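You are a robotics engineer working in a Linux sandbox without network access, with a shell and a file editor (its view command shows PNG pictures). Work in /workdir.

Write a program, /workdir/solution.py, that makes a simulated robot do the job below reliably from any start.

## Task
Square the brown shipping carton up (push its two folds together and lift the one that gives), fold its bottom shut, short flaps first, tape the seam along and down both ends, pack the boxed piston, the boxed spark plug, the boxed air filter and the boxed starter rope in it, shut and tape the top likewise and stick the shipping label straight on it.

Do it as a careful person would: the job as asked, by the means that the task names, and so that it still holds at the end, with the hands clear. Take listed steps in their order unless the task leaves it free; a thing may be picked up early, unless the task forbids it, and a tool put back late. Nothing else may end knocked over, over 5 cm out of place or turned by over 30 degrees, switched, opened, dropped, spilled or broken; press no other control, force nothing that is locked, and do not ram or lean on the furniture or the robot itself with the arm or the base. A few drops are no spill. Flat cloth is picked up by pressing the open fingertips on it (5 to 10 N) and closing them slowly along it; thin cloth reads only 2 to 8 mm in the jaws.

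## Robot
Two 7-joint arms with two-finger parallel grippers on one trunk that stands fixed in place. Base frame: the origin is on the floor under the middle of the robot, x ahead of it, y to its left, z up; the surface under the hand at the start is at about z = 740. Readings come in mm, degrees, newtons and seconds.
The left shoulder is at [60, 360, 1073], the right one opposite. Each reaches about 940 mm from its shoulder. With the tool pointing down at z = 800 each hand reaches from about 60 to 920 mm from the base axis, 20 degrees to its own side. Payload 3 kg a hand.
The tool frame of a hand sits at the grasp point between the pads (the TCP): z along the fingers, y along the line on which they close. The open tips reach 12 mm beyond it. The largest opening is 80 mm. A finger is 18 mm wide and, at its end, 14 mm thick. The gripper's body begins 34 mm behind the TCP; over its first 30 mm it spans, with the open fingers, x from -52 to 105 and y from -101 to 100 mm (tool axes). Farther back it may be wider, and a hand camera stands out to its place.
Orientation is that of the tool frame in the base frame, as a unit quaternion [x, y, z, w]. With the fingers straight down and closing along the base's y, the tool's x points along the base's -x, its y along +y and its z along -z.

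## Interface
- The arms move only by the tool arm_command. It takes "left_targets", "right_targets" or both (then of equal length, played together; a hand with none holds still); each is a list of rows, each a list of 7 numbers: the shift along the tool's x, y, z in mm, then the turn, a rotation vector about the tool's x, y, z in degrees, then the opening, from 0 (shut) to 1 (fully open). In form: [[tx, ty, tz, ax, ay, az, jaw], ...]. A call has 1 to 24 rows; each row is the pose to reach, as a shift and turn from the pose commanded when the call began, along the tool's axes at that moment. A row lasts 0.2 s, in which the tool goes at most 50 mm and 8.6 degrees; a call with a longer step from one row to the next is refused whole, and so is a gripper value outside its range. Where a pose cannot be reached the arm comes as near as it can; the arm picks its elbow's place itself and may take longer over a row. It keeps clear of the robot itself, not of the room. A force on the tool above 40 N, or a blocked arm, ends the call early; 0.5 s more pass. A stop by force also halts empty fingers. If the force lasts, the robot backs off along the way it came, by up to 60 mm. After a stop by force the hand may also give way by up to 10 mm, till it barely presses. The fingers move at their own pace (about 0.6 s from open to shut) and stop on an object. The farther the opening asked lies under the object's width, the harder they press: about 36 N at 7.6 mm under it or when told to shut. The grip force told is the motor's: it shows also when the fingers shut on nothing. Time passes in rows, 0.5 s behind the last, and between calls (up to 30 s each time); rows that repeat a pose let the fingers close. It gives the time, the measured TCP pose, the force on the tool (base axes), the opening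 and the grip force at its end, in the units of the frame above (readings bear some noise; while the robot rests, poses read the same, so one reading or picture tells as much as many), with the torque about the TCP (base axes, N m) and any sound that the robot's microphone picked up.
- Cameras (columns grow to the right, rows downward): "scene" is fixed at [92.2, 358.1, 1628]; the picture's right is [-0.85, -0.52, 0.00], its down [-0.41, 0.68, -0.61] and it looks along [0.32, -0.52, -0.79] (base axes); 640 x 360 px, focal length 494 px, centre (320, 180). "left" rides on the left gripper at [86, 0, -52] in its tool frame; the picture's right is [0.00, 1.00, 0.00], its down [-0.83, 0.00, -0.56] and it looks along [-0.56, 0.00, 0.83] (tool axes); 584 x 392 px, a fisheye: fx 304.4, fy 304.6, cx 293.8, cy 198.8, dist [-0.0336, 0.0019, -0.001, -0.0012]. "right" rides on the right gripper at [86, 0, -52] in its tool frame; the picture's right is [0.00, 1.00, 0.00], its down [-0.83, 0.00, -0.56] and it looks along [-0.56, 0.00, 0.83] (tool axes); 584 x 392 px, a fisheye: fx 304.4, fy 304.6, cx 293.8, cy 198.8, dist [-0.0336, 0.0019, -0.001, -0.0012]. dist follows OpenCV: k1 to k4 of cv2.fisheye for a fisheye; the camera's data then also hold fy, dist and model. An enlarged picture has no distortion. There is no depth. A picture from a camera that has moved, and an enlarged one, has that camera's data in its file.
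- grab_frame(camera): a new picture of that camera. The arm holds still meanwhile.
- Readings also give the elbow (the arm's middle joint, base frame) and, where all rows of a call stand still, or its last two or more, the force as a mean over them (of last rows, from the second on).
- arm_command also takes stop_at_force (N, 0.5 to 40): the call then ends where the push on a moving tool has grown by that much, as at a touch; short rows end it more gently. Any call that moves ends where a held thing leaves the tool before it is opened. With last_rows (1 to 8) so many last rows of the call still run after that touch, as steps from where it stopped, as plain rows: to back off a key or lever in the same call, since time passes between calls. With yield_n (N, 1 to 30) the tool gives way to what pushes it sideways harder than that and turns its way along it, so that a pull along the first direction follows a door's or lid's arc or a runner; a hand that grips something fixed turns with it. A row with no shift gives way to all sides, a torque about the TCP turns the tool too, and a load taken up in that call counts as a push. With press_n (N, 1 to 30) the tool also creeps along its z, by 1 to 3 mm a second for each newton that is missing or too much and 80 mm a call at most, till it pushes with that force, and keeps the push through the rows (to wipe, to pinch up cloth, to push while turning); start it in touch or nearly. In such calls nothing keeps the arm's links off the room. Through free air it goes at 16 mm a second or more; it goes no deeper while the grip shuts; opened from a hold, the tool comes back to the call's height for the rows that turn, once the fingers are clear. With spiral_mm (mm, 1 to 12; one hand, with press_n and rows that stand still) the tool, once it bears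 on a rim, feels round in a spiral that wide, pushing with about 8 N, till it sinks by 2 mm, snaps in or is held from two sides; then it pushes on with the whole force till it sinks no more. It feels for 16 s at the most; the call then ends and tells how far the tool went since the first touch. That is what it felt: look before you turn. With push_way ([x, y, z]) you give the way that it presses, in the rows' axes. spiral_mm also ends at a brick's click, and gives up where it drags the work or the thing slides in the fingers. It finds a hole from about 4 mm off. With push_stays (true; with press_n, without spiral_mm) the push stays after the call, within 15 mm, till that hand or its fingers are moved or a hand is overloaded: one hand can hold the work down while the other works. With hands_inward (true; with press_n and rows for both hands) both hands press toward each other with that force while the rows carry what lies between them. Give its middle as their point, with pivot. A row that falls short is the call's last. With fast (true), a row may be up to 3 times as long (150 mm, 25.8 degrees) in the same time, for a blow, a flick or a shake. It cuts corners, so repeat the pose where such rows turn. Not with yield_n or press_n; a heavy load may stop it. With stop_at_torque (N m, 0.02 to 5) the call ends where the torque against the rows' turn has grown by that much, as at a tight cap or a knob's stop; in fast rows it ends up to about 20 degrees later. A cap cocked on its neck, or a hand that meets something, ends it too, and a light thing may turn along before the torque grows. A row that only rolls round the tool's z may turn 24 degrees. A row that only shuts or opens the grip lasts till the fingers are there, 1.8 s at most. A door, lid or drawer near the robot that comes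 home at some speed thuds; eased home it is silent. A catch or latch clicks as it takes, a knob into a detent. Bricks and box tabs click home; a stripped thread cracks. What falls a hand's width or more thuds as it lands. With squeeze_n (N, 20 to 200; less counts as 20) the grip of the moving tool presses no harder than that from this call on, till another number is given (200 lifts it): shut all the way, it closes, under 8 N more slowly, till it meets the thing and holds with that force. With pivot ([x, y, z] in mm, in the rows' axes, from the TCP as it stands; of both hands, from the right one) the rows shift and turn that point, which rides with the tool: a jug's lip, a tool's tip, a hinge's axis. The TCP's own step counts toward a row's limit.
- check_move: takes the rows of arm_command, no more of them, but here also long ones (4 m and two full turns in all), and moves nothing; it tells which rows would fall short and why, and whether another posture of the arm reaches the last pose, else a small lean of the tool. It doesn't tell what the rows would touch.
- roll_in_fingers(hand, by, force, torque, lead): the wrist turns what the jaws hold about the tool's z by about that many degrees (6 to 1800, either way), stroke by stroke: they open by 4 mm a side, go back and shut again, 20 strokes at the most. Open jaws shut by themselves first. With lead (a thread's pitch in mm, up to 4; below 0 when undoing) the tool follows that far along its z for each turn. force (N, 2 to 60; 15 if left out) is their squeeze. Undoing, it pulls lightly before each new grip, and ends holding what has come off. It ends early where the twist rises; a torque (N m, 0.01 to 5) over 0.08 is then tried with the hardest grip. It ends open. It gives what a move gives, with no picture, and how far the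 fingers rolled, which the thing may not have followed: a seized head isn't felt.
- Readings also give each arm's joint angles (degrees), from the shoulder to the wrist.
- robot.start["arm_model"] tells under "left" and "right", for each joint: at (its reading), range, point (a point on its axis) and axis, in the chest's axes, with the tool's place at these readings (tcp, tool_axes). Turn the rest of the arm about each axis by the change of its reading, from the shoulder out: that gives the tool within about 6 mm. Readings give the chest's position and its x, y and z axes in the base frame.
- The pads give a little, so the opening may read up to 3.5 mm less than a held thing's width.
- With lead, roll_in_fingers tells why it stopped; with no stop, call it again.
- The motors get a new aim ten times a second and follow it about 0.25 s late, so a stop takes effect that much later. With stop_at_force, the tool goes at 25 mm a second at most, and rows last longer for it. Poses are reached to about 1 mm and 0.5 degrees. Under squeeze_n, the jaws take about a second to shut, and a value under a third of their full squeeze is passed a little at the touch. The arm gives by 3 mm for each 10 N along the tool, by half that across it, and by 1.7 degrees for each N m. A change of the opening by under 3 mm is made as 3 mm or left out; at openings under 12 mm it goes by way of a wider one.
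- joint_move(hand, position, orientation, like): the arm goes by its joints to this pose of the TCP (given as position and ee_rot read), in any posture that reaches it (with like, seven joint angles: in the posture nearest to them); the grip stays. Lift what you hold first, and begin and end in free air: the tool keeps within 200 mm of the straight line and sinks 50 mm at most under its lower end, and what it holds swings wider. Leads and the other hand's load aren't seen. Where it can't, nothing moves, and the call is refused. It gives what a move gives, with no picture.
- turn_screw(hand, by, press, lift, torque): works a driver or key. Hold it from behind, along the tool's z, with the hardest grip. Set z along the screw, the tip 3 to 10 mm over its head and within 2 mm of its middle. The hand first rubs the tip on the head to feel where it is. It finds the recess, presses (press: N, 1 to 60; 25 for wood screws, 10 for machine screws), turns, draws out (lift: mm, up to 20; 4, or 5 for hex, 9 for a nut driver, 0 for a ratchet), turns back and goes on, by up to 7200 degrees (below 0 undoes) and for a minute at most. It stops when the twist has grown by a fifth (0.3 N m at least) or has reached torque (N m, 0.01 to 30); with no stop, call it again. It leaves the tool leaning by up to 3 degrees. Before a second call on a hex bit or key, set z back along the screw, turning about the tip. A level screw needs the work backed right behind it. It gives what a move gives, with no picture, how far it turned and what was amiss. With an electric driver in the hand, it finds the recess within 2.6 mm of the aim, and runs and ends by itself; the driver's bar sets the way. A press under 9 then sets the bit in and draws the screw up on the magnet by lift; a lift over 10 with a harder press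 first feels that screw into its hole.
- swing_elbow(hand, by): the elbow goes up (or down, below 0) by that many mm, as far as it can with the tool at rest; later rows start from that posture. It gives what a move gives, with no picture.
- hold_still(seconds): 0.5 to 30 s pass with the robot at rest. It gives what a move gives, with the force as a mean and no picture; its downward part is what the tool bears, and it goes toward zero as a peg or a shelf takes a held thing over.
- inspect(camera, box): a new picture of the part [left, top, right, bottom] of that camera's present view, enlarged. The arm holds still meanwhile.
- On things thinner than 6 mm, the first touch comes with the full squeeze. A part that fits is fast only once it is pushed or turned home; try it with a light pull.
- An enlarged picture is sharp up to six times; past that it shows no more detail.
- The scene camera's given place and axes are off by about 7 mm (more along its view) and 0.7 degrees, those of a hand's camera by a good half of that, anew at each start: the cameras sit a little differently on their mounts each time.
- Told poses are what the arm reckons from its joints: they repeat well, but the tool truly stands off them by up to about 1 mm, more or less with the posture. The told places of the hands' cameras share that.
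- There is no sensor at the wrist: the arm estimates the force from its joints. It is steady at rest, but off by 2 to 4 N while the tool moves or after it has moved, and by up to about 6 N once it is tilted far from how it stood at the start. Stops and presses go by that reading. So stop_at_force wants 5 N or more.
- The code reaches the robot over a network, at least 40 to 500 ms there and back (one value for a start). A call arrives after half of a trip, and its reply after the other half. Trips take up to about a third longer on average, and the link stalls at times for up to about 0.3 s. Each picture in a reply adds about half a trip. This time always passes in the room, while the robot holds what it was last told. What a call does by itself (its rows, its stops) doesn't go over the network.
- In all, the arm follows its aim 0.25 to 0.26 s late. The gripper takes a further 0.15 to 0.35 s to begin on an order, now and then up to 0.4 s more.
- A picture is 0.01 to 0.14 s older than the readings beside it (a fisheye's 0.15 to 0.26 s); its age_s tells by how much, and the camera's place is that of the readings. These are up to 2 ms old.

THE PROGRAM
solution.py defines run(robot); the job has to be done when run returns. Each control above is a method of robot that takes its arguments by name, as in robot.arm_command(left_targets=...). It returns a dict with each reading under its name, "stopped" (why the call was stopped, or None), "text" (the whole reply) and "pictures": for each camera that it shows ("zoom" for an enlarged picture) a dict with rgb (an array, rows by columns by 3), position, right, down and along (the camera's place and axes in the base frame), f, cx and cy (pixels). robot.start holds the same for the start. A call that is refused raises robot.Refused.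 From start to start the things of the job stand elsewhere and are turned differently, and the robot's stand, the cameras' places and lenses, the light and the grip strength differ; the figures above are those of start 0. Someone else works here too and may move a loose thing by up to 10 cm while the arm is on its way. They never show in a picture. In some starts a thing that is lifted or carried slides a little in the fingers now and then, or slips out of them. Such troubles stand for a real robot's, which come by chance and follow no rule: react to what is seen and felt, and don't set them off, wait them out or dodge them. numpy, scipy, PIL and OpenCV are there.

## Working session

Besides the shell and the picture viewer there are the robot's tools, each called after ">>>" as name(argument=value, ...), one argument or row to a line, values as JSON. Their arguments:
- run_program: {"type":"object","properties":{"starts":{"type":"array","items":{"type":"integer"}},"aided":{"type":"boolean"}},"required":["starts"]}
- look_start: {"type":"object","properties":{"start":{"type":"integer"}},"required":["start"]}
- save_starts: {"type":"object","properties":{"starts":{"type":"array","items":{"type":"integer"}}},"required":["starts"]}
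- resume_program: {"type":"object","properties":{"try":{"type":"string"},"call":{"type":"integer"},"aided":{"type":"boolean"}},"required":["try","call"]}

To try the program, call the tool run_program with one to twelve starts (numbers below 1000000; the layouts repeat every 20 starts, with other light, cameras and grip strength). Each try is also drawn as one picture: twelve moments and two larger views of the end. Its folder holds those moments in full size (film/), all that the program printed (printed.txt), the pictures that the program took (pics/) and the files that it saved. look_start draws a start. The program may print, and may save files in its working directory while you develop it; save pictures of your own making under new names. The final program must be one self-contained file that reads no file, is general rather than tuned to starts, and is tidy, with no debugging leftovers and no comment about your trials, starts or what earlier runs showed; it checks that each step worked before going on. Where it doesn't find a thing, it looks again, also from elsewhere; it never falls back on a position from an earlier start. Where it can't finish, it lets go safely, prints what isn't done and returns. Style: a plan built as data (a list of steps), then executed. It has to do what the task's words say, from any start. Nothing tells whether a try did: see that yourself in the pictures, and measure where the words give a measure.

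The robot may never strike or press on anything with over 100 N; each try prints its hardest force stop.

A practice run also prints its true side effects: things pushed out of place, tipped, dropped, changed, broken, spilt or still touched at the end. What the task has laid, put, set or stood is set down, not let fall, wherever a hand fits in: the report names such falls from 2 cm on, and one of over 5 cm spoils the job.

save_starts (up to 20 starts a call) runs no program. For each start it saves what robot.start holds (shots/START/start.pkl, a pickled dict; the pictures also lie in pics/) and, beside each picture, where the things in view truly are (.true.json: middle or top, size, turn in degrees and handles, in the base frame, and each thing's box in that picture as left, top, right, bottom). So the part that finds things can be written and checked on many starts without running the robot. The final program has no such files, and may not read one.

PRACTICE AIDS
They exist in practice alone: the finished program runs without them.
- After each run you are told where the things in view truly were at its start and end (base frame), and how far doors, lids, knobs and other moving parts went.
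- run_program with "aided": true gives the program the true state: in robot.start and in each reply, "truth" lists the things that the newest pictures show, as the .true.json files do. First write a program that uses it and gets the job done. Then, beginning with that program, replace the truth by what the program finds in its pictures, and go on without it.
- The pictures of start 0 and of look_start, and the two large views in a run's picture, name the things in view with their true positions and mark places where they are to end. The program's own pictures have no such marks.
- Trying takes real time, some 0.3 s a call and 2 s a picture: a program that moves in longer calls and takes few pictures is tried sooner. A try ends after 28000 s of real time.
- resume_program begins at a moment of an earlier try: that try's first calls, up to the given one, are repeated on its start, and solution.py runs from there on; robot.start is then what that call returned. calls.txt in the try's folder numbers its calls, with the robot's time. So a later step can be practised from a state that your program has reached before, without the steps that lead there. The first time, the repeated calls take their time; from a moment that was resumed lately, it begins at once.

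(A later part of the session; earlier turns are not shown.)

```bash
cd /workdir && cat src/view.py && cat src/find.py
```

```text
# ---------------------------------------------------------------- pictures

SHARP, SOFT, WIDE = range(3)           # how far an edge's trace is spread
CAMERA_AT = vec(86, 0, -52)
CAMERA_AXES = np.column_stack([Y, vec(-.827, 0, -.562), vec(-.562, 0, .827)])


def looking(eye, target, down):
    """The hand's pose that puts its camera at eye, looking at target."""
    z = unit(target - eye)
    y = unit(down - z * (down @ z))
    R = np.column_stack([np.cross(y, z), y, z]) @ CAMERA_AXES.T
    return Pose(eye - R @ CAMERA_AT, R, 80)


def blurred(image, sigma):
    return cv2.GaussianBlur(image, (0, 0), sigma, borderType=cv2.BORDER_CONSTANT)


def sample(image, u, v):
    values = cv2.remap(image, u.reshape(-1, u.shape[-1]), v.reshape(-1, v.shape[-1]), cv2.INTER_LINEAR)
    return values.reshape(u.shape + image.shape[2:])


def floor_plan(x, y, z, step):
    """Points of a level plane as an image: rows along x, columns along y."""
    return np.dstack(np.broadcast_arrays(np.arange(*x, step)[:, None], np.arange(*y, step), z))


class View:
    """A hand camera's picture. `mount` is a small turn that corrects the camera's told axes.

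    `tone` holds brightness, redness and blueness against the table's wood; `edges` the edges' strength and direction.
    """

    def __init__(self, picture, mount, jaw=80):
        self.picture, self.p = picture, vec(*picture['position'])
        self.R = self.axes(mount)
        red, green, blue = np.moveaxis(np.log(picture['rgb'].astype(np.float32) + 12), 2, 0)
        self.colour = np.dstack([(red + green + blue) / 3, red - green, blue - green])
        gap = max(0, 1.4 * jaw - 22)
        half = np.array([(228, 4), (284, 100), (284, 320), (221, 320), (gap + 76, 260), (gap, 260), (gap, 362)])
        clear_of_fingers = np.vstack([half, half[::-1] * (-1, 1)]) + (picture['cx'], 0)
        self.usable = cv2.fillPoly(np.zeros_like(red), [np.int32(clear_of_fingers)], 1)
        wood = self.colour[(self.usable > 0) & (self.colour[..., 0] > 4.4) & (abs(self.colour[..., 2] + .32) < .2)]
        plain = wood[wood[:, 1] <= np.percentile(wood[:, 1], 40)] if len(wood) else np.zeros((1, 3), np.float32)
        self.tone = blurred(self.colour, 1) - np.median(plain, 0)
        smooth = blurred(self.colour * np.float32([1, 3, 1.5]), 1.2)
        du, dv = (cv2.Sobel(smooth, -1, *order, scale=1 / 8) for order in ((1, 0), (0, 1)))
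        steep = np.sqrt((du * du + dv * dv).sum(2))
        edges = np.dstack([(du * du - dv * dv).sum(2), 2 * (du * dv).sum(2)]) * (self.usable / (steep + 1e-6) / (steep + .04))[..., None]
        self.edges = [blurred(edges, .8), blurred(edges, 2.7), blurred(edges, 1.5) + blurred(edges, 5)]

    def axes(self, mount):
        told = np.column_stack([self.picture[name] for name in ('right', 'down', 'along')])
        return told @ Rotation.from_rotvec(mount, degrees=True).as_matrix()

    def pixels(self, points):
        picture = self.picture
        x, y, z = np.moveaxis(np.float32((points - self.p) @ self.R), -1, 0)
        r = np.hypot(x, y) + 1e-6
        angle = np.arctan2(r, z)
        k = angle / r * np.polyval(np.float32([*picture['dist'][::-1], 1]), angle * angle)
        return np.float32(picture['cx'] + picture['f'] * k * x), np.float32(picture['cy'] + picture['fy'] * k * y)

    def at(self, image, points):
        return sample(image, *self.pixels(points))

    def support(self, points, steps, spread):
        """How clearly the picture has an edge at each point, running along its step."""
        (u, v), (u2, v2) = self.pixels(points), self.pixels(points + steps)
        du, dv = u2 - u, v2 - v
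        edges = sample(self.edges[spread], u, v)
        return (edges[..., 0] * (dv * dv - du * du) - 2 * edges[..., 1] * du * dv) / (du * du + dv * dv + 1e-6)

    def sees(self, points, panels):
        """Whether the panels leave the points in sight, for each hypothesis."""
        corner, a, b = np.moveaxis(np.float32(panels), 2, 0)
        normal = np.cross(a, b)
        into = np.linalg.inv(np.stack([a, b, normal / np.linalg.norm(normal, axis=-1, keepdims=True)], -1))
        eye = into @ (np.float32(self.p) - corner)[..., None]
        local = into @ np.float32(points).transpose(0, 2, 1)[:, None] - into @ corner[..., None]
        depth = local[:, :, 2]
        way = depth / (depth - eye[:, :, 2] + 1e-3)
        u, v = (local[:, :, k] + (eye[:, :, k] - local[:, :, k]) * way for k in (0, 1))
        return ~((depth * np.sign(eye[:, :, 2]) < -1.5) & (abs(u - .5) < .5) & (abs(v - .5) < .5)).any(1)


def calibrate(views):
    """The correction of a camera's mount that makes its rays to the same marks meet."""
    plan = floor_plan((150, 950), (views[0].p[1] - 400, views[0].p[1] + 400), TABLE + 20, 1.25)
    found, pairs = [], []
    for view in views:
        grey = np.clip(view.at(view.colour[..., 0], plan) * 110 - 380, 0, 255).astype(np.uint8)
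        usable = cv2.erode(view.at(view.usable, plan).astype(np.uint8), np.ones((15, 15)))
        marks, looks = cv2.SIFT_create(1500, contrastThreshold=.01).detectAndCompute(grey, usable)
        if len(marks) < 20:
            raise Trouble('a camera shows too little')
        found.append((view, plan[0, 0] + 1.25 * np.array([(mark.pt[1] - .25, mark.pt[0] - .25, 0) for mark in marks]), looks))
    for (view, spots, looks), (other, other_spots, other_looks) in combinations(found, 2):
        unlike = cdist(looks, other_looks) + 1e3 * (cdist(spots, other_spots) > 70)
        best, second = np.sort(unlike, 1)[:, :2].T
        sure = (best < .7 * second) & (best < 250)
        pairs.append(((view, spots[sure]), (other, other_spots[unlike.argmin(1)[sure]])))

    def misses(mount):
        gaps = [mount / .4]
        for pair in pairs:
            rays = [(spots - view.p) @ view.R @ view.axes(mount).T for view, spots in pair]
            slopes = [ray[:, :2] / ray[:, 2:] for ray in rays]
            hits = [view.p[:2] + slope * (TABLE + 20 - view.p[2]) for (view, _), slope in zip(pair, slopes)]
            gap, drift = hits[0] - hits[1], slopes[0] - slopes[1]
            height = -(gap * drift).sum(1, keepdims=True) / ((drift * drift).sum(1, keepdims=True) + .02 ** 2)
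            gaps.append(np.c_[gap + height * drift, .02 * height].ravel())
        return np.concatenate(gaps)

    rough = least_squares(misses, np.zeros(3), loss='soft_l1', f_scale=.7).x
    return least_squares(misses, rough, loss='cauchy', f_scale=.7).x


# ---------------------------------------------------------------- paints: how much a pixel looks like a material

def ramp(values, low, high):
    return np.clip((values - low) / (high - low), 0, 1)


def tint(view):
    """The colour as a complex number, 0 for white."""
    return view.tone[..., 1] + .11 + 1j * (view.tone[..., 2] - .255)


def hued(hue, least):
    def paint(view):
        colour = tint(view) * np.exp(-1j * np.radians(hue))
        return ramp(colour.real - 2.5 * abs(colour.imag), least, least + .12)
    return paint


def wooden(view):
    return ramp(view.tone[..., 0], -.5, -.3) * ramp(view.tone[..., 2], .16, .1)


def not_wooden(view):
    return ramp(np.hypot(view.tone[..., 1], view.tone[..., 2]), .1, .2)


def brown(view):
    return ramp(view.tone[..., 1], .025, .055) * ramp(view.tone[..., 2], .12, .06)


def orange(view):
    return ramp(view.tone[..., 1], .11, .15)


def white(view):
    return ramp(view.tone[..., 0], .15, .35) * ramp(abs(tint(view)), .16, .1)


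def grey(view):
    return ramp(view.tone[..., 0], -.35, -.2) * ramp(abs(tint(view)), .15, .1)


def dark(view):
    return ramp(view.tone[..., 0], -.1, -.3) * ramp(abs(tint(view) - .06j), .2, .13)


def showing(views, paint):
    """A function that tells how strongly the views show this paint at given points."""
    images = [np.float32(np.dstack([paint(view) * view.usable, view.usable])) for view in views]

    def at(points):
        total = sum(view.at(image, points) for view, image in zip(views, images))
        return total[..., 0] / np.maximum(total[..., 1], 1)
    return at


def densest(views, region, z, *paints):
    """The point of a level region where these paints (paint, radius) gather most."""
    plan = floor_plan(*region, z, 4)
    heat = np.prod([blurred(showing(views, paint)(plan), radius / 4) for paint, radius in paints], 0)
    return plan.reshape(-1, 3)[heat.argmax()]


# ---------------------------------------------------------------- shapes
# A shape is an array (hypothesis, part, vector, xyz); its parts are panels [corner, side, side] or lines [start, step].

def placed(parts, x, y, yaw):
    flat = (parts[..., 0] + 1j * parts[..., 1]) * np.exp(1j * np.radians(yaw))[:, None, None]
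    flat[:, :, 0] += (x + 1j * y)[:, None]
    return np.stack(np.broadcast_arrays(flat.real, flat.imag, parts[..., 2]), -1)


def borders(panels):
    corner, a, b = np.moveaxis(panels, 2, 0)
    return np.stack([np.concatenate([corner, corner + b, corner, corner + a], 1), np.concatenate([a, a, b, b], 1)], 2)


def tube_shape(x, y, yaw, skew):
    """The carton lying on a long wall: square at a skew of 0, flat at -88."""
    rise = WIDTH * (cos(skew)[:, None] * Z - sin(skew)[:, None] * X)
    run = LENGTH * X + 0 * rise
    corner, panels = (TABLE + BOARD + 1) * Z - (run + rise * X) / 2, []
    for side, half in ((rise, WALL / 2 - 3), (run, WALL / 2), (-rise, WALL / 2 - 3)):
        way = side / np.linalg.norm(side, axis=1, keepdims=True)
        face = corner + BOARD * np.cross(way, Y)
        panels.append(np.broadcast_arrays(face - half * Y, side, 2 * half * Y))
        panels += [np.broadcast_arrays(face + 2 * way + k * half * Y, side - 4 * way, k * FLAP * Y) for k in (-1, 1)]
        corner = corner + side
    return placed(np.transpose(panels, (2, 0, 1, 3)), x, y, yaw)


def carton_shape(z, x, y, yaw, skew, *flaps):
    """The standing carton with its walls' middle at z; flaps for which no angle is given stand up."""
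    across = cos(skew)[:, None] * Y - sin(skew)[:, None] * X
    along, panels = X + 0 * across, []
    walls = [(k * along, LENGTH, WIDTH * across, z + WALL / 2 - 4) for k in (1, -1)] + [(k * across, WIDTH, LENGTH * along, z + WALL / 2) for k in (-1, 1)]
    for (outward, span, side, hinge), angle in zip_longest(walls, flaps):
        middle, top = outward * span / 2 + hinge * Z, FLAP if angle is None else 0
        panels.append(np.broadcast_arrays(middle + outward * BOARD / 2 - side * .505 + top * Z, side * 1.01, (TABLE + BOARD - hinge - top) * Z))
        if angle is not None:
            s, c = sin(angle + 0 * x)[:, None], cos(angle + 0 * x)[:, None]
            panels.append(np.broadcast_arrays(middle + (outward * c + Z * s) * BOARD * (1 + s) / 2 - side * .49, side * .98, FLAP * (Z * c - outward * s)))
    return placed(np.transpose(panels, (2, 0, 1, 3)), x, y, yaw)


def box_shape(box, x, y, yaw):
    """A box's top and sides; of a sheet only its face."""
    a, b, c = (turn(X, box.lean) * box.size).T
    top = box.c[2] * Z + (c - a - b) / 2
    panels = [[top, a, b], [top, a, -c], [top, b, -c], [top + b, a, -c], [top + a, b, -c]]
    return placed(np.array([part for part in panels if min(np.linalg.norm(part[1:], axis=1)) > 5][:5 if box.size.min() > 5 else 1]), x, y, yaw)


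def gun_shape(x, y, yaw):
    """The outline of the tape gun's handle and the rims of its hub and roll; x and y give the place to grip."""
    handle = borders(np.array([[[vec(-115, -HANDLE_WIDTH / 2, TABLE + 39), 128 * X, HANDLE_WIDTH * Y]]]))[0, [0, 1, 0, 1, 0, 1, 2, 3]]
    rims = [[level(HUB, TABLE + 55) + radius * heading(angle), radius * (heading(angle + 20) - heading(angle))]
            for radius in (37.5, 54.5) for angle in range(0, 360, 20)]
    return placed(np.array([*handle, *rims]), x, y, yaw)


def edge_match(views, shape, spread):
    """How well the views bear out each hypothesis' edges."""
    solid, k = shape.shape[2] == 3, np.linspace(.1, .9, 5)
    starts, steps = np.moveaxis(borders(shape) if solid else shape, 2, 0)
    points = (starts[:, :, None] + steps[:, :, None] * k[:, None]).reshape(len(shape), -1, 3)
    total = seen = 0
    for view in views:
        weights = view.at(view.usable, points) * (view.sees(points, shape) if solid else 1)
        total += (view.support(points, np.repeat(steps, len(k), 1) / 50, spread) * weights).sum(1)
        seen += weights.sum(1)
    return total / (seen + points.shape[1] / 10)


def paint_match(shown, panels):
    """How much of each hypothesis' panels has the paint that is shown."""
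    corner, a, b = np.moveaxis(panels[:, :, :, None], 2, 0)
    u, v = grid((.12, .88, 3), (.12, .88, 3)).T[..., None]
    return shown((corner + u * a + v * b).reshape(len(panels), -1, 3)).mean(1)


def best_of(score, middle, span, trials, rounds):
    """The values within middle +- span that score best."""
    crowd = middle + span * np.random.default_rng(0).uniform(-1, 1, (trials // 100, 100, len(span)))
    scores = np.concatenate([score(*batch.T) for batch in crowd])
    crowd = np.vstack([middle, np.vstack(crowd)[np.argsort(-scores)[:12 * len(span)]]])
    return differential_evolution(lambda values: -score(*values), np.c_[middle - span, middle + span], init=crowd, maxiter=rounds, seed=0,
                                  strategy='randtobest1bin', recombination=.9, tol=1e-3, polish=False, vectorized=True, updating='deferred').x


Fit = namedtuple('Fit', 'score edges paint values')


def fit(views, shape, middle, span, paint=None, spread=SHARP):
    """The values (x, y, yaw, ...) within middle +- span for which the shape best matches the views."""
    shown, span = paint and showing(views, paint), vec(*span)

    def painted(form):
        return paint_match(shown, form) if paint else np.ones(len(form))

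    def score(spread, *values):
        form = shape(*values)
        return edge_match(views, form, spread) + painted(form) / 2

    rough = best_of(partial(score, WIDE), vec(*middle), span, 3000, 10 * len(span))
    fine = best_of(partial(score, spread), rough, np.minimum(span, 5), 200, 8 * len(span))
    form = shape(*fine[:, None])
    return Fit(score(spread, *fine[:, None])[0], edge_match(views, form, spread)[0], painted(form)[0], fine)


# ---------------------------------------------------------------- finding things
# A finder takes views, a guess and how far from it to search; it returns the thing, or None if it is not sure.

def around(guess, reach):
    return [(middle - reach, middle + reach) for middle in guess.c[:2]]


def moved_to(thing, values):
    return thing._replace(c=vec(*values[:2], thing.c[2]), yaw=values[2])


def find_tube(views, guess, reach):
    """The carton before it is stood up: flat, or raised and lying on a long wall."""
    if reach > 60:
        guess = guess._replace(c=densest(views, around(guess, reach + 250), TABLE + 10, (brown, 90)))
    best = max(fit(views, tube_shape, [*guess.c[:2], guess.yaw, skew], [min(reach, 70)] * 2 + [reach / 3, span], brown)
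               for skew, span in ((-88, .1), (-45, 23), (0, 22)))
    x, y, yaw, skew = best.values
    return Carton(vec(x, y, TABLE + BOARD + WIDTH / 2 * cos(skew)), yaw, skew) if best.edges > .2 and best.paint > .8 else None


def find_carton(views, guess, reach):
    """The standing carton; the last of the guess' folded flaps may be at any angle."""
    def attempt(middles, spans):
        return fit(views, partial(carton_shape, guess.c[2]), [*guess.c[:2], guess.yaw, 0, *middles], [reach, reach, 4 + reach / 5, 8, *spans], brown, SOFT)

    earlier = guess.flaps[:-1]
    options = [attempt(earlier, [12] * len(earlier))]
    if guess.flaps:
        options.append(attempt([*earlier, 62], [12] * len(earlier) + [52]))
    best = max(options)
    return moved_to(guess, best.values)._replace(skew=best.values[3], flaps=tuple(best.values[4:])) if best.edges > .2 and best.paint > .7 else None


def find_shut_carton(views, guess, reach):
    best = fit(views, lambda *values: carton_shape(guess.c[2], *values, 90, 90, 90, 90), [*guess.c[:2], guess.yaw, 0], [reach, reach, 4 + reach / 5, 5], brown, SOFT)
    return moved_to(guess, best.values)._replace(skew=best.values[3]) if best.edges > .15 and best.paint > .7 else None


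def find_gun(views, guess, reach):
    if reach > 60:
        hub = densest(views, around(guess, reach + 100), TABLE + 55, (hued(354, .2), 25), (hued(300, .3), 40))
        handle, red = grid((-180, -70, 12), (-33, -25, 2), (-16, -16, 1)), showing(views, hued(354, .2))
        yaw = max(range(-180, 180, 4), key=lambda yaw: red(hub + handle @ turn(Z, yaw).T).mean())
        guess = moved_to(guess, [*(hub - turn(Z, yaw) @ HUB)[:2], yaw])
    best = fit(views, gun_shape, [*guess.c[:2], guess.yaw], [20, 20, 8])
    return moved_to(guess, best.values) if best.edges > .35 else None


def find_box(name, views, guess, reach):
    """One of the boxed parts, lying on any of its faces."""
    size, *colour = BOXES[name]
    if reach < 60:
        options, span = [guess], [reach, reach, 15]
    else:
        middle = densest(views, around(guess, reach), TABLE + 30, (hued(*colour), 14))
        faces = {round(size[order[2]] / 10): size[order] for order in ([1, 2, 0], [0, 2, 1], [0, 1, 2])}
        options, span = [Thing(level(middle, TABLE + sides[2] / 2), 0, sides) for sides in faces.values()], [size.max() / 2 + 8] * 2 + [95]
    fits = [(fit(views, partial(box_shape, box), [*box.c[:2], box.yaw], span, not_wooden), box) for box in options]
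    best, box = max(fits, key=lambda found: found[0].edges + .06 * (found[1].size[2] == size[2]))
    return moved_to(box, best.values) if best.edges > .3 and best.paint > .45 else None


def find_label(views, guess, reach):
    """The label; found afresh, it lies on its feeder, which is toward its own y."""
    span = [reach, reach, 15]
    if reach > 60:
        guess, span = guess._replace(c=densest(views, around(guess, reach), guess.c[2], (white, 25), (dark, 35))), [45, 45, 95]
    best = fit(views, partial(box_shape, guess), [*guess.c[:2], guess.yaw], span, white)
    label = moved_to(guess, best.values)
    if reach > 60:
        rim = grid((-45, 45, 9), (64, 78, 3), (0, 0, 1))
        label = max(label, label._replace(yaw=label.yaw + 180), key=lambda way: showing(views, dark)(way.c + rim @ way.axes.T).mean())
    return label if best.edges > .4 and best.paint > .4 else None


def find_leaflet(views, guess, reach):
    best = fit(views, partial(box_shape, guess), [*guess.c[:2], guess.yaw], [reach / 2, reach, 25], grey)
    return moved_to(guess, best.values) if best.edges > .3 else None


def taped_parts(views, carton):
    """How much of the seam (0) and of the upper part of each end wall (1, -1) these views show taped."""
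    end = LENGTH / 2 + BOARD
    strips = {k: grid((k * end, k * end, 1), (-12, 12, 3), (-36, -8, 5)) if k else grid((-110, 110, 23), (-12, 12, 3), (0, 0, 1)) for k in views}
    return {k: showing([views[k]], orange)(carton.top + strips[k] @ turn(Z, carton.yaw).T).mean() for k in views}


def find_table_edge(views):
    plan = floor_plan((120, 600), (-700, 400), TABLE, 2)
    wood = showing(views, wooden)(plan).mean(1)
    return plan[np.argmax(np.convolve(wood, [1, 1, 2, 3, 0, -3, -2, -1, -1], 'valid')) + 4, 0, 0]


class Eyes:
    """Takes pictures with the hands' cameras."""

    def __init__(self, robot, hands):
        self.robot, self.hands = robot, hands
        self.mounts = {side: np.zeros(3) for side in SIDES}
        self.views = {}

    def view(self, side):
        """What the camera shows from where the hand is."""
        self.robot.hold_still(seconds=.5)
        picture = self.robot.grab_frame(camera=side)['pictures'][side]
        self.views[side] = View(picture, self.mounts[side], self.hands.pose(side).jaw)
        return self.views[side]

    def look(self, side, eye, target, down=X):
        self.hands.ready(side, [looking(eye, target, down)])
        return self.view(side)

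    def scan(self, side):
        """Views of one hand's half of the table; the first two, turned against each other, show how the camera sits."""
        k = 1 if side == 'left' else -1
        middle, wide, outer = vec(500, k * 280, TABLE), vec(560, k * 200, TABLE), vec(660, 170, TABLE) if k > 0 else vec(560, -490, TABLE)
        views = [self.look(side, level(middle, HIGH), middle, heading(yaw)) for yaw in (70, -70)]
        views += [self.look(side, level(wide - 120 * X, 1260), wide), self.look(side, level(outer - 80 * X, HIGH), outer)]
        self.mounts[side] = calibrate(views)
        self.hands.ready(side, [PARKED[side]])
        return [View(view.picture, self.mounts[side]) for view in views]

    def viewpoints(self, side, target, height):
        """Views of the target, one after the other: from above, then from elsewhere."""
        for offset in (vec(-50, 0, 0), vec(-90, 130, 0), vec(-90, -130, 0)):
            try:
                yield self.look(side, at_ease(side, target + offset, height), target)
            except Trouble as trouble:
                print(f'No view from there: {trouble}.')

    def find(self, name, side, finder, guess, reach=30, height=1220):
        """Looks for a thing where it is expected, then farther afield and from elsewhere."""
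        views = []
        for view in self.viewpoints(side, guess.c, height):
            views.append(view)
            thing = finder([view], guess, reach) or finder(views[-2:], guess, max(reach, 150))
            if thing:
                return thing
        raise Trouble(f'the {name} is not to be seen')
```

```bash
cd /workdir && ls runs | tail -30 && cat tmp/show.py && grep -v '^  \. ' runs/057*/log.txt | grep -n -i -E 'taped|==|shut' | head -60
```

```text
055_start108
055_start109
055_start110
056_start111
056_start112
056_start113
056_start114
056_start115
056_start116
056_start117
056_start118
056_start119
057_start3
058_start202
058_start207
058_start218
058_start219
059_start100
059_start101
059_start104
059_start105
059_start106
059_start108
059_start202
059_start207
059_start218
059_start219
059_start3
059_start33
060_start218
"""usage: tmp/show.py run cols scale names...: montage of saved views"""
import sys, glob, pickle, os
exec(open('/workdir/dev/vlib.py').read())
d = glob.glob(f'runs/{sys.argv[1]}*')[0]
ims = [pickle.load(open(f'{d}/{n}.pkl' if os.path.exists(f'{d}/{n}.pkl') else f'{d}/w_{n}.pkl', 'rb'))['pic']['rgb'] for n in sys.argv[4:]]
sheet(ims, int(sys.argv[2]), scale=float(sys.argv[3]))
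1:== 0 find the things [0s] #0 real 0
10:== 1 square the carton up [41s] #26 real 44
16:== 2 stand the carton bottom up [150s] #66 real 137
20:== 3 fold the first short bottom flap [189s] #82 real 165
30:== 4 fold the second short bottom flap [239s] #109 real 202
32:== 5 fold the first long bottom flap [270s] #125 real 227
34:== 6 fold the second long bottom flap [289s] #136 real 247
36:== 7 tape the bottom [309s] #147 real 265
50:   v20 shut_carton .29,.96 [ 520.2 -169. ] 244.9 err [ 1.5 -1.5] -1.1 skew 1 [ 88. 109.  44.  43.] |  -114 90 bb=90 fb=90 lb=90 lw=88 rb=90 rw=88 0s
51:== 8 turn the carton upright [442s] #204 real 426
56:== 9 pack the piston [490s] #222 real 466
66:== 10 pack the spark plug [547s] #250 real 513
75:== 11 pack the air filter [600s] #278 real 558
82:== 12 pack the starter rope [655s] #306 real 607
89:== 13 fold the first short top flap [709s] #333 real 675
91:== 14 fold the second short top flap [741s] #349 real 710
93:== 15 fold the first long top flap [773s] #365 real 745
95:== 16 fold the second long top flap [793s] #376 real 766
97:== 17 tape the top [814s] #387 real 787
112:   v40 shut_carton .27,.93 [ 505.7 -204.6] 242.1  skew 1 [ 94. 104.  45.  41.] | bt=90 ft=90 lt=90 lw=89 rt=90 rw=89 0s
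113:== 18 lay the label on [950s] #447 real 973
119:   v42 shut_carton .33,.84 [ 505.8 -205.1] 242.4 err [2.3 0.4] 1.4 skew 1 [ 94. 104.  45.  41.] |  -119 90 bt=90 ft=90 lt=90 lw=89 rt=90 0s
121:== 19 press the label down [1004s] #470 real 1036
123:   v43 shut_carton .33,.84 [ 504.8 -203.9] 241.1 err [1.3 1.6] 0.1 skew 0 [ 94. 104.  45.  41.] |  -119 90 bt=90 ft=90 lt=90 lw=89 rt=90 0s
125:== 20 clear the hands [1029s] #484 real 1054
126:== end [1032s] real 1056
```

```bash
cd /workdir && python3 tmp/show.py 057 3 1.0 v18 v19 v20 v38 v39 v40; cat dev/vlib.py; grep -v '^  \. ' runs/057*/log.txt | sed -n 36,50p; grep -v '^  \. ' runs/057*/log.txt | sed -n 97,112p
```

```text
"""offline vision helpers: DATA[n][view] = (pic, truth, pose)"""
import sys, os, pickle, glob, json, time
os.chdir('/workdir')
for f in ('core','view','find'): exec(open(f'src/{f}.py').read())
from PIL import Image, ImageDraw
np.set_printoptions(precision=1, suppress=True, linewidth=200)
log = print
DATA = {int(f.split('start')[1][:3]) - 100: pickle.load(open(f, 'rb')) for f in sorted(glob.glob('runs/*_start1[01][0-9]/survey.pkl'))}
TRUE = {int(k): v for k, v in json.load(open('dev/extra.json')).items()}
def sheet(ims, cols, name='tmp/a.png', scale=1):
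    ims = [np.clip(np.asarray(i), 0, 255).astype(np.uint8) for i in ims]; ims = [np.dstack([i] * 3) if i.ndim == 2 else i for i in ims]
    h = max(i.shape[0] for i in ims); w = max(i.shape[1] for i in ims); rows = -(-len(ims) // cols)
    out = np.zeros((rows * h, cols * w, 3), np.uint8)
    for k, i in enumerate(ims): out[k // cols * h:k // cols * h + i.shape[0], k % cols * w:k % cols * w + i.shape[1]] = i
    im = Image.fromarray(out); im.resize((int(im.width * scale), int(im.height * scale)), Image.LANCZOS).save(name)
def draw(view, shape, scale=2, crop=None):
    im = cv2.resize(view.picture['rgb'], None, fx=scale, fy=scale, interpolation=cv2.INTER_CUBIC)
    solid = shape.shape[2] == 3; L = (borders(shape) if solid else shape)[0]
    P = (L[:, :1] + L[:, 1:] * np.linspace(.03, .97, 14)[:, None]).reshape(1, -1, 3)
    ok = view.sees(P, shape)[0] if solid else np.ones(P.shape[1], bool); u, v = view.pixels(P[0])
    for a, b in zip(u[ok], v[ok]): cv2.circle(im, (int((a + .5) * scale), int((b + .5) * scale)), 1, (0, 255, 255), -1)
    if crop: a, b = int(np.clip(u.mean() * scale - crop, 0, im.shape[1] - 2 * crop)), int(np.clip(v.mean() * scale - crop, 0, im.shape[0] - 2 * crop)); im = im[b:b + 2 * crop, a:a + 2 * crop]
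    return im
one = lambda P: [np.array([p]) for p in P]
_fit = fit; FITS = []
def fit(views, shape, *a):
    f = _fit(views, shape, *a); FITS.append((f, shape(*f.values[:, None]))); return f
def scores():
    s = '/'.join(f'{f.edges:.2f},{f.paint:.2f}' for f, _ in FITS).replace('0.', '.'); FITS.clear(); return s
== 7 tape the bottom [309s] #147 real 265
   v18 gun .74,1.00 [ 507.9 -476.1] 1.5 err [ 0.4 -1.9] -0.5 0s
   jm right [  59.  -65.  -58.  139.  -60.   70. -154.]
   v19 gun .65,1.00 [ 506.5 -472. ] 1.4 err [-1.   2.2] -0.6 0s
   jm right [-26.  43.  79.  85.  24. 100. -98.]
   > #173 heard: rip, rip, rip
   > #175 heard: rip
   > #178 heard: rip, rip, rip, rip
   > #179 heard: rip
   > #184 heard: rip
   > #186 heard: rip
   > #189 heard: snap
   jm left [ 11. -33.  -2. 142.  -1.  71.  10.]
   jm right [ 14.   7.   4.  86.   9. 113.  20.]
   v20 shut_carton .29,.96 [ 520.2 -169. ] 244.9 err [ 1.5 -1.5] -1.1 skew 1 [ 88. 109.  44.  43.] |  -114 90 bb=90 fb=90 lb=90 lw=88 rb=90 rw=88 0s
== 17 tape the top [814s] #387 real 787
   v38 gun .74,1.00 [ 509.4 -473.5] 1.0 err [ 1.2 -2. ] -0.0 0s
   jm right [  59.  -64.  -58.  140.  -60.   69. -153.]
   v39 gun .65,1.00 [ 507.8 -469.4] 0.7 err [-0.4  2.2] -0.3 0s
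   jm right [-37.  54.  88. 101.  13.  87. -98.]
   > #415 heard: rip, rip, rip
   > #417 heard: rip
   > #420 heard: rip, rip, rip
   > #421 heard: rip, rip
   > #425 heard: rip
   > #427 heard: rip
   > #429 heard: rip
   > #432 heard: snap
   jm left [ 11. -33.  -2. 142.  -1.  71.  10.]
   jm right [  4.   3.  12.  92.   8. 112.  17.]
   v40 shut_carton .27,.93 [ 505.7 -204.6] 242.1  skew 1 [ 94. 104.  45.  41.] | bt=90 ft=90 lt=90 lw=89 rt=90 rw=89 0s
```

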